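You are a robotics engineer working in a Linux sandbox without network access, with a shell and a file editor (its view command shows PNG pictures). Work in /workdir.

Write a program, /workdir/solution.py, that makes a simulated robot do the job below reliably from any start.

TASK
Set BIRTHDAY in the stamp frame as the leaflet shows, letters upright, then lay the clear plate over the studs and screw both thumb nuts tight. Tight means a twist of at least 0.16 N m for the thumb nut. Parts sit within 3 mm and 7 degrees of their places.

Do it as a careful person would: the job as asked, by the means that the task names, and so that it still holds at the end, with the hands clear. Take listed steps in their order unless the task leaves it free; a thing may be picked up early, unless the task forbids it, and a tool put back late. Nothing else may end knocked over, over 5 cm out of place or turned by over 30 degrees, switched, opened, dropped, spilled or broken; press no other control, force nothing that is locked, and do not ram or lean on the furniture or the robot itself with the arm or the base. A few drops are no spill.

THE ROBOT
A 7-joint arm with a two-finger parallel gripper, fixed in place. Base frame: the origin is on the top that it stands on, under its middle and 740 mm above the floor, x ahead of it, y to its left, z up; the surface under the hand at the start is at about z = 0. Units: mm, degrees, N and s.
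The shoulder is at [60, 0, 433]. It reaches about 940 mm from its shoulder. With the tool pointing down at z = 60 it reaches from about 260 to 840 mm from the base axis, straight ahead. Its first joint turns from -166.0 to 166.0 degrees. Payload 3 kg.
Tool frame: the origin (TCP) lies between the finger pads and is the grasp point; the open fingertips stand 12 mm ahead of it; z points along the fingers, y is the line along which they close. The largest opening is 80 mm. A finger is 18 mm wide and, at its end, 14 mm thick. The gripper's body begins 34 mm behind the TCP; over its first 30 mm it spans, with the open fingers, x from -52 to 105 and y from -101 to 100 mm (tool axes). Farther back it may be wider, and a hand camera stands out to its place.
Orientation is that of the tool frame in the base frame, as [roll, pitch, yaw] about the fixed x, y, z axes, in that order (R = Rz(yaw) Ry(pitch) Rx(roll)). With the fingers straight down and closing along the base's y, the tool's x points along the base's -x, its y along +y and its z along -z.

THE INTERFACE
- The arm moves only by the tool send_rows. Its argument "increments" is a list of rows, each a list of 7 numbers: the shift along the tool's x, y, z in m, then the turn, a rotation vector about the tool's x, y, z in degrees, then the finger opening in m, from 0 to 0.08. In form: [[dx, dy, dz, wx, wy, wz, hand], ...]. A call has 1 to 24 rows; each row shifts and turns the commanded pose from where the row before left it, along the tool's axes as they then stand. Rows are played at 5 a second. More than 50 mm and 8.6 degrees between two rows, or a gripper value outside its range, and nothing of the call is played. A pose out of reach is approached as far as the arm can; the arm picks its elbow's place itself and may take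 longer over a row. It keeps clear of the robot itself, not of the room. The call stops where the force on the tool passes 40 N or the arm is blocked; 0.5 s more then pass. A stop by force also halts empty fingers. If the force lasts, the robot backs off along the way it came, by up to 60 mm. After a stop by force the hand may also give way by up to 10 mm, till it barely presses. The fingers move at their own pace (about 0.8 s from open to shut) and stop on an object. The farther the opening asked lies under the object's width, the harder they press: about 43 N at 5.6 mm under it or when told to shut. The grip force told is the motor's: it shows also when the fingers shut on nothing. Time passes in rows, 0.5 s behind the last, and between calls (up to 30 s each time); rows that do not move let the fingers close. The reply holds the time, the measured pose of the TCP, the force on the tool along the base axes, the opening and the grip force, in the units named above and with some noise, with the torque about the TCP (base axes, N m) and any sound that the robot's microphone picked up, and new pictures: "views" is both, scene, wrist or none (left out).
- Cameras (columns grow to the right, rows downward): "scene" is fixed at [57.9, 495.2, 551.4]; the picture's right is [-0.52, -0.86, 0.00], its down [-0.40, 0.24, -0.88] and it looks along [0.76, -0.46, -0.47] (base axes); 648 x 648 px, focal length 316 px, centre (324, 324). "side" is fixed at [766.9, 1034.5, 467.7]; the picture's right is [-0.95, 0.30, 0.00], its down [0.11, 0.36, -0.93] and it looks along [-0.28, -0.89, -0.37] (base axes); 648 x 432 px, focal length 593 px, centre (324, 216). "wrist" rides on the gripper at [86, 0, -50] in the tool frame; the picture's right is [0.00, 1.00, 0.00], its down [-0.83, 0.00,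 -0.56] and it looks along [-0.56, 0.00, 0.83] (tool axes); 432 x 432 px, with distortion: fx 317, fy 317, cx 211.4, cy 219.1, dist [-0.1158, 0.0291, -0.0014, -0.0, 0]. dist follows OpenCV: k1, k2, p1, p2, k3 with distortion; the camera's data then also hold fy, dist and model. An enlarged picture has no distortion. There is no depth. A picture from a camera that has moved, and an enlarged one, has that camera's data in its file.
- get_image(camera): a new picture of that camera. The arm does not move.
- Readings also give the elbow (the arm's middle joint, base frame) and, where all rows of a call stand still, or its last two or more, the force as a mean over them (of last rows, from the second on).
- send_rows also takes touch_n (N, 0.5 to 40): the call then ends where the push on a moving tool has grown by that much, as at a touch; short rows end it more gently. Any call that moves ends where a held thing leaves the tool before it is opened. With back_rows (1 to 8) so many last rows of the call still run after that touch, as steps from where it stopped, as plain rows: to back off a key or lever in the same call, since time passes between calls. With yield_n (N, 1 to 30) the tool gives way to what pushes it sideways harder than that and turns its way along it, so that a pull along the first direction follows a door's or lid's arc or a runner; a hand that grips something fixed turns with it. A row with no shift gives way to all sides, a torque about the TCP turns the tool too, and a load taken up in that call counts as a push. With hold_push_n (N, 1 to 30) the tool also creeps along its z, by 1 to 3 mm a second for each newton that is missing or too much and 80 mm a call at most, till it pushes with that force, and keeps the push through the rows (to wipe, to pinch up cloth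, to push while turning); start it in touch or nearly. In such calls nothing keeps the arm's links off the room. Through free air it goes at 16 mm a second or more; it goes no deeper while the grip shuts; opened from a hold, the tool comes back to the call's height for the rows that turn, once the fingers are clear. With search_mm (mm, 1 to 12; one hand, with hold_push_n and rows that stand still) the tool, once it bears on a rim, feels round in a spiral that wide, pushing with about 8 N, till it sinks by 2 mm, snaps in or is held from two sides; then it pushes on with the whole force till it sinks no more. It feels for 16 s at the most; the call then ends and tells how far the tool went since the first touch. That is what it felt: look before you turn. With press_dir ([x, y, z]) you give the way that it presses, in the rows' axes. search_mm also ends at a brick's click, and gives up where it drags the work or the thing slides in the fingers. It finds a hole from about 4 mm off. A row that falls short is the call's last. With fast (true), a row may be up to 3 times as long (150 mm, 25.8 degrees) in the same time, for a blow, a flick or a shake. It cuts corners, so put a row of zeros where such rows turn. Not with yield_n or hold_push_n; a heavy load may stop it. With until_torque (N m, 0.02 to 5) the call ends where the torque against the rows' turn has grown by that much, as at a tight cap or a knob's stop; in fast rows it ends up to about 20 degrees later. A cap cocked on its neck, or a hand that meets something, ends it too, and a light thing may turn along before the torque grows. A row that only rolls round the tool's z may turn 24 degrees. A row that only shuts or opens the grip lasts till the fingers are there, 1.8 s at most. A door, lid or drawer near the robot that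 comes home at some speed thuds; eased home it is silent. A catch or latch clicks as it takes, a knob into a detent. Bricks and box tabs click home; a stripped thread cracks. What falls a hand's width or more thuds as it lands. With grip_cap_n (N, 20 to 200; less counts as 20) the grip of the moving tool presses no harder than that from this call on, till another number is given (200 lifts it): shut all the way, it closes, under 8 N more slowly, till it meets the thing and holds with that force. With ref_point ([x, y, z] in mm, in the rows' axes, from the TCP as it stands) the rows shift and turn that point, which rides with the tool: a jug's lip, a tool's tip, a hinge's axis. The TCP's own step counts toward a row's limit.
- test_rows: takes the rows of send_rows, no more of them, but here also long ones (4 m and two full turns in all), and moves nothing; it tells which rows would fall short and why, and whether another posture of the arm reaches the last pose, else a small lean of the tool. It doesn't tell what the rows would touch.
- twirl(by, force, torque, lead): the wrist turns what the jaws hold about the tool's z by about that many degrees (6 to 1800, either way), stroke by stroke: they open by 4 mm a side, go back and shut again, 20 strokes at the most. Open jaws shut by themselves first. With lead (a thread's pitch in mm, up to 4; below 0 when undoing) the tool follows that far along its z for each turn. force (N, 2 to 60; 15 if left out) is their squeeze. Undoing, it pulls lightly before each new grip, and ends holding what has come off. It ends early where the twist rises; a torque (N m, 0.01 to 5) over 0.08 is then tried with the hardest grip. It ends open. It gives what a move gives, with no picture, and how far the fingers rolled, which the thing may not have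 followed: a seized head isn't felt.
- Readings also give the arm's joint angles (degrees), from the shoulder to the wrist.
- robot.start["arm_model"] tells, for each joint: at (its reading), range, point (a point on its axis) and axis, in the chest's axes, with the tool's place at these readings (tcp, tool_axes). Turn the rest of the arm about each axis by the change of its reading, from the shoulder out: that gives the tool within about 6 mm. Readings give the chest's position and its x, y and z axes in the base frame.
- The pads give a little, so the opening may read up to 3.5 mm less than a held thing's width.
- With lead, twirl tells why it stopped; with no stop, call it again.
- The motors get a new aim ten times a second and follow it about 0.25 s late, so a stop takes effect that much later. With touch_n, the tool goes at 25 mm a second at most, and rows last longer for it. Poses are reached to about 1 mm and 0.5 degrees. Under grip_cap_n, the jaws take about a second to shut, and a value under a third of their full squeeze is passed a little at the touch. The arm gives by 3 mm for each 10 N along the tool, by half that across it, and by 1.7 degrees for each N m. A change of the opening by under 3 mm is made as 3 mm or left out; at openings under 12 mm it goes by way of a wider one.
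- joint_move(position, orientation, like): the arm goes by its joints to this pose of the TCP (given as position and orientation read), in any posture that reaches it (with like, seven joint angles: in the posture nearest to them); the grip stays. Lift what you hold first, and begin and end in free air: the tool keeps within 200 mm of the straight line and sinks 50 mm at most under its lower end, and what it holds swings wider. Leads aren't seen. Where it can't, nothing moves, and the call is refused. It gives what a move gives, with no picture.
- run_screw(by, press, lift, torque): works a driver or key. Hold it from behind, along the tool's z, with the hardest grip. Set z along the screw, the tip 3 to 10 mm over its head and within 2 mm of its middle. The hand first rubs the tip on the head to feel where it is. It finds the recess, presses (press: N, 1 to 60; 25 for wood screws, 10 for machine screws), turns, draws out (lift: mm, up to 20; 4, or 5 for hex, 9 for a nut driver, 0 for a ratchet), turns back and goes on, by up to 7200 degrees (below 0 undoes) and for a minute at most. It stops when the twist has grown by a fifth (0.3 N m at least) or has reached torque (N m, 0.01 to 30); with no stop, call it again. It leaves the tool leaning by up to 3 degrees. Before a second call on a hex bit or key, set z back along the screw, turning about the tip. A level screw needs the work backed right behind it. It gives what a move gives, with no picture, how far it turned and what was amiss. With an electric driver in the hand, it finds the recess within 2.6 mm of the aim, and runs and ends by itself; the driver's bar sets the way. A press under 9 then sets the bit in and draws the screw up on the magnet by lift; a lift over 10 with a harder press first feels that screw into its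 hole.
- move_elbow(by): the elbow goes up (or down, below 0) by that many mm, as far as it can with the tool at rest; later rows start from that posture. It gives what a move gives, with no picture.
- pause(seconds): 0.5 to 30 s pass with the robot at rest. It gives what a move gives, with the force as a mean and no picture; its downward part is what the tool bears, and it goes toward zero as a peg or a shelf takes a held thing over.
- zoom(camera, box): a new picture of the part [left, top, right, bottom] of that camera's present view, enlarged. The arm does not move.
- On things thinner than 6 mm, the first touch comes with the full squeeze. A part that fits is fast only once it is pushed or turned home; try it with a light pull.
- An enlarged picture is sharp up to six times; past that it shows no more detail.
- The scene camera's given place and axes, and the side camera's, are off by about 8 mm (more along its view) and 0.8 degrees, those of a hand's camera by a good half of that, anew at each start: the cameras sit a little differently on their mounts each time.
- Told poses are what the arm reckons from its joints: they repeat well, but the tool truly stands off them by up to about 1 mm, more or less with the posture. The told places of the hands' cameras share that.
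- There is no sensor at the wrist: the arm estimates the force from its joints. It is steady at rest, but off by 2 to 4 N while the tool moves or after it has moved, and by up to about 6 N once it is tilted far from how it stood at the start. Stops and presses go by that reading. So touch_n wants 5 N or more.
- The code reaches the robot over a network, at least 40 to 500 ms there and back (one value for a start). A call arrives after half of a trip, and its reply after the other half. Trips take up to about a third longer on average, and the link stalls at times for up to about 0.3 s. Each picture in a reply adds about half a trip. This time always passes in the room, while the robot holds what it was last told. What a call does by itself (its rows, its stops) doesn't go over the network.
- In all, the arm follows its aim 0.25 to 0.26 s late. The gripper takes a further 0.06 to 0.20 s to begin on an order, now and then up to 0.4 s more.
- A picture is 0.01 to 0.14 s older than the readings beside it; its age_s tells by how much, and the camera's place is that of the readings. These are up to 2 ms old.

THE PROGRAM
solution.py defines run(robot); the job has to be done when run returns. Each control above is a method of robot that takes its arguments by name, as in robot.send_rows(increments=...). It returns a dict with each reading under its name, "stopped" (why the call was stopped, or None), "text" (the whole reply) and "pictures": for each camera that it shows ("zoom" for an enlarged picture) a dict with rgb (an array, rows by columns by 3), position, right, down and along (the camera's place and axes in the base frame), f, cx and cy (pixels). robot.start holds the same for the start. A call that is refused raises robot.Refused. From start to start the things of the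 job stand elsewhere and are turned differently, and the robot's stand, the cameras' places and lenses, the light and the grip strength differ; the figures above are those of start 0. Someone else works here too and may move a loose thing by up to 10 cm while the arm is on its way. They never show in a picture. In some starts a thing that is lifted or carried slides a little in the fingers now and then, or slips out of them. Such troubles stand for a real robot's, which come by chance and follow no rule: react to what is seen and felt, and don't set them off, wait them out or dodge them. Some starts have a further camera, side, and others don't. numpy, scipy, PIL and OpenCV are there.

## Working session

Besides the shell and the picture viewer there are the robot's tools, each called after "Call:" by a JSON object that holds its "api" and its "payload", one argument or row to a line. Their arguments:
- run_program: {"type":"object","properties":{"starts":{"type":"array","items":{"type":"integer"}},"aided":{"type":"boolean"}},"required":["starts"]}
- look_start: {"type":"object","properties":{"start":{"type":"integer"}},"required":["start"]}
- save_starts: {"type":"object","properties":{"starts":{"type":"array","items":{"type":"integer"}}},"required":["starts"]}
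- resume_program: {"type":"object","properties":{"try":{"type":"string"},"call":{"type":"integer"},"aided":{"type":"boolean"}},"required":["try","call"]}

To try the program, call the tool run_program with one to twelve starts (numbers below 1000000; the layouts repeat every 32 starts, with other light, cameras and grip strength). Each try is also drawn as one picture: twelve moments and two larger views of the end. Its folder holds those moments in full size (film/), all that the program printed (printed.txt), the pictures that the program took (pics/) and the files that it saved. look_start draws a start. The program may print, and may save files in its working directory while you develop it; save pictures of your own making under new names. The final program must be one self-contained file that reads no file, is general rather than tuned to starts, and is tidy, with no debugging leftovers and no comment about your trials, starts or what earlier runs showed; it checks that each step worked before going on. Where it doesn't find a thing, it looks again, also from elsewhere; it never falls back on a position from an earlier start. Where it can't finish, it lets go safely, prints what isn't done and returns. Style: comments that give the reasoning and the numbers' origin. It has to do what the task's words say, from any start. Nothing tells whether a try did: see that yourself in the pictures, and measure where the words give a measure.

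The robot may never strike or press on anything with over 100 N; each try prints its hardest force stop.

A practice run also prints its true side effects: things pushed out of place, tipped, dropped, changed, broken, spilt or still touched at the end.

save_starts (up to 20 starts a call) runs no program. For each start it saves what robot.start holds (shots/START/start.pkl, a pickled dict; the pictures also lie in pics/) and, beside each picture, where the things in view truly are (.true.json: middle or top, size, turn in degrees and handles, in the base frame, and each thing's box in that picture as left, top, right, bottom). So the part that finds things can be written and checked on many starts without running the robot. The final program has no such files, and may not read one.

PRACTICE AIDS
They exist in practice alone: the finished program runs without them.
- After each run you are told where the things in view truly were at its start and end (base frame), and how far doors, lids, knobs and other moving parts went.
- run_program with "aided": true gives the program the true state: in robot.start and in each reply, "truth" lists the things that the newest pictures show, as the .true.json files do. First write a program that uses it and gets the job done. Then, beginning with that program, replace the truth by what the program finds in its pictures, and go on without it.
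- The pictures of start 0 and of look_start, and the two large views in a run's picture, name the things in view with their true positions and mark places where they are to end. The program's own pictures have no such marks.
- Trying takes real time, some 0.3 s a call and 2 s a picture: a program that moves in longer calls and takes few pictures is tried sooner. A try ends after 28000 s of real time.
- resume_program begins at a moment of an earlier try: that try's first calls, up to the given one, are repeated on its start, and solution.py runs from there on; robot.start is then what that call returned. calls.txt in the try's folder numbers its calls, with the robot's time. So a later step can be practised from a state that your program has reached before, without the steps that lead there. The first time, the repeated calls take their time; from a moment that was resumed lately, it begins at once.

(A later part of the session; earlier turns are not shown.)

Call:
{"api": "run_program", "payload": {
  "starts": [5,20,21,19,11]
}}

```text
start 5: the program ran to its end; ended at 87 s after 56 calls; force stops 0; side effects: none; picture: runs/014_start5/film.png
truly, at the start (base frame, mm): teal letter peg middle [454.0, 376.0, 17.0], turned 161.0 degrees; red letter peg middle [711.0, 326.0, 17.0], turned -43.0 degrees; pink letter peg middle [516.0, 363.0, 17.0], turned -105.0 degrees; green letter peg middle [397.0, 244.0, 17.0], turned 163.0 degrees; purple letter peg middle [449.0, 509.0, 17.0], turned -7.0 degrees; yellow letter peg middle [539.0, 419.0, 17.0], turned 160.0 degrees; orange letter peg middle [435.0, 216.0, 17.0], turned -9.0 degrees; blue letter peg middle [284.0, 146.0, 17.0], turned 13.0 degrees; clear clamp plate middle [632.0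, 149.0, 21.0], turned -133.0 degrees; thumb nut middle [377.0, -78.0, 7.0], turned -26.0 degrees; thumb nut middle [398.0, -10.0, 7.0], turned -33.0 degrees
truly, at the end (base frame, mm): teal letter peg middle [454.0, 376.0, 17.0], turned 161.0 degrees; red letter peg middle [711.0, 326.0, 17.0], turned -43.0 degrees; pink letter peg middle [516.0, 363.0, 17.0], turned -105.0 degrees; green letter peg middle [397.0, 244.0, 17.0], turned 163.0 degrees; purple letter peg middle [449.0, 509.0, 17.0], turned -7.0 degrees; yellow letter peg middle [539.0, 419.0, 17.0], turned 160.0 degrees; orange letter peg middle [435.0, 216.0, 17.0], turned -9.0 degrees; blue letter peg middle [284.0, 146.0, 17.0], turned 13.0 degrees; clear clamp plate middle [632.0, 149.0, 21.0], turned -133.0 degrees; thumb nut middle [377.0, -78.0, 7.0], turned -26.0 degrees; thumb nut middle [398.0, -10.0, 7.0], turned -33.0 degrees; clamp board middle [594.0, 109.0, 9.0], turned -133.0 degrees; grey letter peg middle [584.0, 268.0, 23.0], turned -135.0 degrees; birthday stamp leaflet middle [672.0, -54.0, 133.0], turned -136.0 degrees; letter rack middle [560.0, 292.0, 9.0], turned -135.0 degrees; brown letter peg middle [565.0, 343.0, 23.0], turned -135.0 degrees
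done 56 85.5

start 20: the program ran to its end; ended at 82 s after 57 calls; force stops 0; side effects: none; picture: runs/014_start20/film.png
truly, at the start (base frame, mm): teal letter peg middle [239.0, 738.0, 17.0], turned -55.0 degrees; red letter peg middle [303.0, 450.0, 17.0], turned -117.0 degrees; pink letter peg middle [135.0, 698.0, 17.0], turned -83.0 degrees; green letter peg middle [68.0, 565.0, 17.0], turned -25.0 degrees; purple letter peg middle [150.0, 657.0, 17.0], turned 175.0 degrees; yellow letter peg middle [325.0, 728.0, 17.0], turned 130.0 degrees; orange letter peg middle [34.0, 460.0, 17.0], turned 129.0 degrees; blue letter peg middle [106.0, 306.0, 17.0], turned -100.0 degrees; clear clamp plate middle [380.0, 508.0, 21.0], turned -90.0 degrees; thumb nut middle [191.0, 352.0, 7.0], turned -119.0 degrees; thumb nut middle [442.0, 533.0, 7.0], turned 175.0 degrees
truly, at the end (base frame, mm): teal letter peg middle [239.0, 738.0, 17.0], turned -55.0 degrees; red letter peg middle [303.0, 450.0, 17.0], turned -117.0 degrees; pink letter peg middle [135.0, 698.0, 17.0], turned -83.0 degrees; green letter peg middle [68.0, 565.0, 17.0], turned -25.0 degrees; purple letter peg middle [150.0, 657.0, 17.0], turned 175.0 degrees; yellow letter peg middle [325.0, 728.0, 17.0], turned 130.0 degrees; orange letter peg middle [34.0, 460.0, 17.0], turned 129.0 degrees; blue letter peg middle [106.0, 306.0, 17.0], turned -100.0 degrees; clear clamp plate middle [380.0, 508.0, 21.0], turned -90.0 degrees; thumb nut middle [191.0, 352.0, 7.0], turned -119.0 degrees; thumb nut middle [442.0, 533.0, 7.0], turned 175.0 degrees; clamp board middle [380.0, 453.0, 9.0], turned -90.0 degrees; grey letter peg middle [273.0, 603.0, 23.0], turned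 -90.0 degrees; birthday stamp leaflet middle [576.0, 416.0, 133.0], turned -89.0 degrees; stamp frame middle [255.0, 323.0, 34.0], turned -90.0 degrees; letter rack middle [240.0, 603.0, 9.0], turned -90.0 degrees
done 57 80.8

start 21: the program ran to its end; ended at 80 s after 57 calls; force stops 0; side effects: none; picture: runs/014_start21/film.png
truly, at the start (base frame, mm): teal letter peg middle [682.0, 303.0, 17.0], turned -11.0 degrees; red letter peg middle [560.0, 210.0, 10.0], turned 17.0 degrees; pink letter peg middle [587.0, 565.0, 17.0], turned -166.0 degrees; green letter peg middle [507.0, 506.0, 17.0], turned 176.0 degrees; purple letter peg middle [543.0, 413.0, 17.0], turned 65.0 degrees; yellow letter peg middle [759.0, 435.0, 17.0], turned -57.0 degrees; orange letter peg middle [363.0, 294.0, 17.0], turned -3.0 degrees; blue letter peg middle [470.0, 309.0, 17.0], turned 176.0 degrees; clear clamp plate middle [682.0, 195.0, 21.0], turned -134.0 degrees; thumb nut middle [776.0, 337.0, 7.0], turned 51.0 degrees; thumb nut middle [428.0, -66.0, 7.0], turned 102.0 degrees; green brush head middle [320.0, -154.0, 34.0], turned 45.0 degrees; red brush head middle [286.0, -187.0, 34.0], turned 45.0 degrees; water brush leaflet middle [354.0, -379.0, 133.0], turned -135.0 degrees; blue brush head middle [253.0, -221.0, 34.0], turned 45.0 degrees; brush stand middle [203.0, -87.0, 20.0], turned -135.0 degrees
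truly, at the end (base frame, mm): teal letter peg middle [682.0, 303.0, 17.0], turned -11.0 degrees; red letter peg middle [560.0, 210.0, 10.0], turned 17.0 degrees; pink letter peg middle [587.0, 565.0, 17.0], turned -166.0 degrees; green letter peg middle [507.0, 506.0, 17.0], turned 176.0 degrees; purple letter peg middle [543.0, 413.0, 17.0], turned 65.0 degrees; yellow letter peg middle [759.0, 435.0, 17.0], turned -57.0 degrees; orange letter peg middle [363.0, 294.0, 17.0], turned -3.0 degrees; blue letter peg middle [470.0, 309.0, 17.0], turned 176.0 degrees; clear clamp plate middle [682.0, 195.0, 21.0], turned -134.0 degrees; thumb nut middle [776.0, 337.0, 7.0], turned 51.0 degrees; thumb nut middle [428.0, -66.0, 7.0], turned 102.0 degrees; clamp board middle [644.0, 156.0, 9.0], turned -134.0 degrees; birthday stamp leaflet middle [773.0, 41.0, 133.0], turned -137.0 degrees; grey letter peg middle [654.0, 339.0, 23.0], turned -135.0 degrees; stamp frame middle [444.0, 154.0, 34.0], turned -135.0 degrees; letter rack middle [631.0, 362.0, 9.0], turned -135.0 degrees
done 57 79.5

start 19: the program ran to its end; ended at 96 s after 53 calls; force stops 0; side effects: none; picture: runs/014_start19/film.png
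truly, at the start (base frame, mm): teal letter peg middle [454.0, -83.0, 17.0], turned 56.0 degrees; red letter peg middle [442.0, -10.0, 17.0], turned -121.0 degrees; pink letter peg middle [415.0, 226.0, 17.0], turned -33.0 degrees; green letter peg middle [458.0, -128.0, 17.0], turned 33.0 degrees; purple letter peg middle [625.0, 80.0, 8.0], turned -2.0 degrees; yellow letter peg middle [643.0, 25.0, 17.0], turned 50.0 degrees; orange letter peg middle [367.0, 209.0, 17.0], turned -103.0 degrees; blue letter peg middle [500.0, -73.0, 17.0], turned 49.0 degrees; clear clamp plate middle [580.0, 242.0, 21.0], turned -2.0 degrees; thumb nut middle [567.0, -87.0, 7.0], turned -173.0 degrees; thumb nut middle [722.0, 175.0, 7.0], turned -31.0 degrees; brown letter peg middle [457.0, 57.0, 23.0], turned 0.0 degrees; letter rack middle [497.0, 90.0, 9.0], turned 0.0 degrees; grey letter peg middle [497.0, 123.0, 23.0], turned 0.0 degrees
truly, at the end (base frame, mm): teal letter peg middle [454.0, -83.0, 17.0], turned 56.0 degrees; red letter peg middle [442.0, -10.0, 17.0], turned -121.0 degrees; pink letter peg middle [415.0, 226.0, 17.0], turned -33.0 degrees; green letter peg middle [458.0, -128.0, 17.0], turned 33.0 degrees; purple letter peg middle [625.0, 80.0, 8.0], turned -2.0 degrees; yellow letter peg middle [643.0, 25.0, 17.0], turned 50.0 degrees; orange letter peg middle [367.0, 209.0, 17.0], turned -103.0 degrees; blue letter peg middle [500.0, -73.0, 17.0], turned 49.0 degrees; clear clamp plate middle [580.0, 242.0, 21.0], turned -2.0 degrees; thumb nut middle [567.0, -87.0, 7.0], turned -173.0 degrees; thumb nut middle [722.0, 175.0, 7.0], turned -31.0 degrees; grey letter peg middle [497.0, 123.0, 23.0], turned 0.0 degrees; clamp board middle [635.0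, 240.0, 9.0], turned -2.0 degrees; birthday stamp leaflet middle [619.0, 410.0, 133.0], turned 1.0 degrees; letter rack middle [497.0, 90.0, 9.0], turned 0.0 degrees; brown letter peg middle [457.0, 57.0, 23.0], turned 0.0 degrees
done 53 94.2

start 11: the program ran to its end; ended at 81 s after 56 calls; force stops 0; side effects: none; picture: runs/014_start11/film.png
truly, at the start (base frame, mm): teal letter peg middle [250.0, 108.0, 17.0], turned 122.0 degrees; red letter peg middle [252.0, 16.0, 17.0], turned -116.0 degrees; pink letter peg middle [443.0, -14.0, 17.0], turned 0.0 degrees; green letter peg middle [660.0, -55.0, 17.0], turned -110.0 degrees; purple letter peg middle [346.0, -4.0, 17.0], turned 40.0 degrees; yellow letter peg middle [584.0, -71.0, 17.0], turned 63.0 degrees; orange letter peg middle [281.0, 180.0, 17.0], turned 73.0 degrees; blue letter peg middle [529.0, 19.0, 17.0], turned -28.0 degrees; clear clamp plate middle [493.0, 230.0, 21.0], turned 0.0 degrees; thumb nut middle [381.0, 280.0, 10.0], turned 64.0 degrees; thumb nut middle [716.0, 167.0, 7.0], turned -129.0 degrees; grey letter peg middle [398.0, 123.0, 23.0], turned 0.0 degrees; birthday stamp leaflet middle [560.0, 416.0, 133.0], turned -3.0 degrees; clamp board middle [548.0, 230.0, 9.0], turned 0.0 degrees; letter rack middle [398.0, 90.0, 9.0], turned 0.0 degrees; brown letter peg middle [358.0, 57.0, 23.0], turned 0.0 degrees
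truly, at the end (base frame, mm): teal letter peg middle [250.0, 108.0, 17.0], turned 122.0 degrees; red letter peg middle [252.0, 16.0, 17.0], turned -116.0 degrees; pink letter peg middle [443.0, -14.0, 17.0], turned 0.0 degrees; green letter peg middle [660.0, -55.0, 17.0], turned -110.0 degrees; purple letter peg middle [346.0, -4.0, 17.0], turned 40.0 degrees; yellow letter peg middle [584.0, -71.0, 17.0], turned 63.0 degrees; orange letter peg middle [281.0, 180.0, 17.0], turned 73.0 degrees; blue letter peg middle [529.0, 19.0, 17.0], turned -28.0 degrees; clear clamp plate middle [493.0, 230.0, 21.0], turned 0.0 degrees; thumb nut middle [381.0, 280.0, 10.0], turned 64.0 degrees; thumb nut middle [716.0, 167.0, 7.0], turned -129.0 degrees; grey letter peg middle [398.0, 123.0, 23.0], turned 0.0 degrees; clamp board middle [548.0, 230.0, 9.0], turned 0.0 degrees; letter rack middle [398.0, 90.0, 9.0], turned 0.0 degrees; brown letter peg middle [358.0, 57.0, 23.0], turned 0.0 degrees; birthday stamp leaflet middle [560.0, 416.0, 133.0], turned -3.0 degrees
done 56 80.3
```

```bash
cd /workdir
for s in 5 20 21 19 11; do echo == $s; grep -v '^   \. ' runs/014_start$s/log.txt | grep -v sighting | cut -c1-420; done
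```

```text
== 5
FRAME [373.66  84.59  28.41] 44.98481085562235 mount [-0.28  6.38 -6.85] [ 0.46  0.13 -0.07] miss 0.10405134742974692 6
   plan 0.88
   plan 0.89
   plan 0.95
leads [('B', 2, [-295, -96]), ('B', 4, [-416, 70]), ('I', 4, [-142, -48]), ('R', 3, [108, 104]), ('R', 4, [48, 78]), ('R', 5, [-361, -120]), ('T', 3, [-135, -96]), ('H', 6, [-270, -150]), ('D', 3, [17, -107]), ('A', 3, [-362, -249]), ('Y', 5, [-309, -95]), ('nut', 3, [109, 101]), ('nut', 4, [49, 76]), ('nut', 5, [-358, -120])]
found peg B [711.29 327.15  33.  ] -43 0
found peg I [435.92 217.89  33.  ] -9 0
found peg T [397.9  246.24  33.  ] 163 0
found peg R [539.69 421.18  33.  ] 160 0
found peg H [454.26 378.19  33.  ] 161 0
found peg A [449.   510.75  33.  ] -7 0
found peg Y [516.08 364.83  33.  ] -105 0
found peg D [284.27 147.55  33.  ] 13 0
found first nut [398.89  -8.64  14.  ] 0 0
found second nut [377.44 -76.23  14.  ] 0 0
found plate [632.84 149.84  24.  ] 46.33125661295545
real time 83 cpu 17
== 20
FRAME [254.8  322.69  28.44] 90.14752280282308 mount [ 0.51 -1.15 -6.58] [-0.2   0.1   0.02] miss 0.13380064287472337 6
   plan 0.86
   plan 0.88
   plan 0.97
leads [('B', 1, [263, -12]), ('B', 5, [-132, 51]), ('I', 2, [-142, -222]), ('R', 4, [-26, -66]), ('T', 4, [-250, -188]), ('D', 3, [12, -149]), ('A', 5, [-342, -104]), ('Y', 4, [-387, -118]), ('nut', 3, [-25, -66]), ('R', 3, [-412, 73]), ('H', 4, [-424, -13]), ('nut', 4, [-411, 72]), ('R', 3, [-210, 185]), ('nut', 3, [-210, 184])]
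found peg B [303.21 450.26  33.  ] -117 0
found peg I [ 33.69 460.35  33.  ] 129 0
found peg T [ 67.82 565.56  33.  ] -25 0
found peg D [105.55 306.4   33.  ] -100 0
found first nut [191.17 352.02  14.  ] 0 0
found peg R [325.35 728.45  33.  ] 129 0
found peg H [238.41 737.84  33.  ] -55 0
found peg A [150.1  657.49  33.  ] 175 0
found peg Y [135.56 698.37  33.  ] -83 0
found second nut [442.49 533.35  14.  ] 0 0
found plate [380.41 507.69  24.  ] 90.185161635639
real time 80 cpu 16
== 21
FRAME [443.46 155.23  28.5 ] 45.66615154724785 mount [ 0.3  -1.37  3.95] [ 0.03 -0.03 -0.78] miss 0.10310464400038291 6
   plan 0.87
   plan 0.88
   plan 0.93
leads [('B', 1, [259, -12]), ('B', 5, [-109, 41]), ('I', 3, [-47, -157]), ('T', 3, [-304, -206]), ('H', 5, [-284, 65]), ('D', 4, [-136, -90]), ('A', 5, [-264, -113]), ('R', 3, [-430, 28]), ('Y', 2, [-402, -189]), ('nut', 3, [-428, 27]), ('R', 3, [-365, 104]), ('nut', 3, [-363, 101]), ('R', 1, [167, 141]), ('nut', 1, [166, 141])]
   fallen peg B [('peg B', np.float64(0.09), 84)]
found peg B [558.06 196.03   9.26] -100 84
found peg I [362.85 295.28  33.  ] -2 0
found peg D [470.5  311.27  33.  ] 177 0
found peg R [759.01 436.79  33.  ] -57 0
found first nut [777.31 338.87  14.  ] 0 0
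found peg T [506.33 508.03  33.  ] 176 0
found peg A [543.7  415.16  33.  ] 66 0
found peg Y [586.48 567.68  33.  ] -165 0
found peg H [682.22 305.1   33.  ] -10 0
found second nut [428.16 -64.78  14.  ] 0 0
found plate [682.58 196.45  24.  ] 46.28411236566265
real time 80 cpu 16
== 19
FRAME [777.36 104.86  28.5 ] -0.228842739844426 mount [-5.13 -2.77 -1.39] [-0.66  0.32  0.33] miss 0.09537800966845522 6
   plan 0.87
   plan 0.91
   plan 0.94
leads [('R', 6, [-134, -78]), ('R', 4, [-55, 66]), ('A', 6, [-141, -26]), ('nut', 6, [-134, -78]), ('nut', 4, [-55, 64]), ('B', 3, [-332, -115]), ('R', 2, [-209, -190]), ('T', 2, [-321, -234]), ('H', 3, [-324, -189]), ('D', 2, [-277, -178]), ('nut', 3, [-209, -190]), ('I', 2, [-408, 107]), ('Y', 3, [-359, 124])]
found peg B [441.88  -9.34  33.  ] -122 0
found peg T [ 457.63 -127.71   33.  ] 33 0
found peg H [453.64 -82.76  33.  ] 56 0
found peg D [500.65 -72.75  33.  ] 49 0
found first nut [567.83 -87.01  14.  ] 0 0
found peg I [366.88 209.33  33.  ] -103 0
found peg Y [415.48 226.31  33.  ] -33 0
found peg R [643.47  24.93  33.  ] 50 0
   fallen peg A [('peg A', np.float64(0.12), 84)]
found peg A [641.32  80.44   9.26] -1 84
found second nut [722.65 174.96  14.  ] 0 0
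found plate [579.73 243.17  24.  ] 177.60066921535895
real time 76 cpu 15
== 11
FRAME [677.42 104.1   28.5 ] -0.10278449568008383 mount [ 4.51 -0.71  1.88] [-0.33 -0.16 -0.07] miss 0.07055404017687147 6
   plan 0.91
   plan 0.87
   plan 0.93
leads [('B', 2, [272, -13]), ('R', 3, [-94, -176]), ('R', 3, [37, 58]), ('T', 4, [-17, -160]), ('nut', 3, [-93, -175]), ('nut', 3, [37, 57]), ('D', 3, [-145, -84]), ('A', 3, [-331, -109]), ('Y', 4, [-234, -118]), ('B', 2, [-425, -87]), ('I', 2, [-396, 79]), ('H', 2, [-427, 7]), ('R', 1, [-301, 175]), ('nut', 2, [-300, 171]), ('B', 1, [-235, -111])]
found peg B [252.47  15.55  33.  ] -116 0
found peg H [250.32 108.37  33.  ] 122 0
found peg A [346.83  -4.44  33.  ] 40 0
found peg I [281.45 179.87  33.  ] 73 0
   fallen peg R [('peg R', np.float64(-0.06), 81), ('peg R', np.float64(-0.06), 81), ('first nut', np.float64(-0.28), 71), ('first nut', np.float64(-0.19), 74)]
   fallen first nut [('first nut', np.float64(0.29), 41), ('first nut', np.float64(0.27), 41), ('peg R', np.float64(-0.02), 0), ('peg R', np.float64(0.02), 81)]
found first nut [377.6  282.21  15.26] 102 41
found peg R [584.19 -72.02  33.  ] 62 0
found peg T [660.38 -55.66  33.  ] -111 0
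found peg D [529.6   19.12  33.  ] -28 0
found peg Y [443.03 -14.21  33.  ] 0 0
found second nut [716.13 166.36  14.  ] 0 0
found plate [492.4  229.51  24.  ] -0.24575865456695525
real time 83 cpu 19
```

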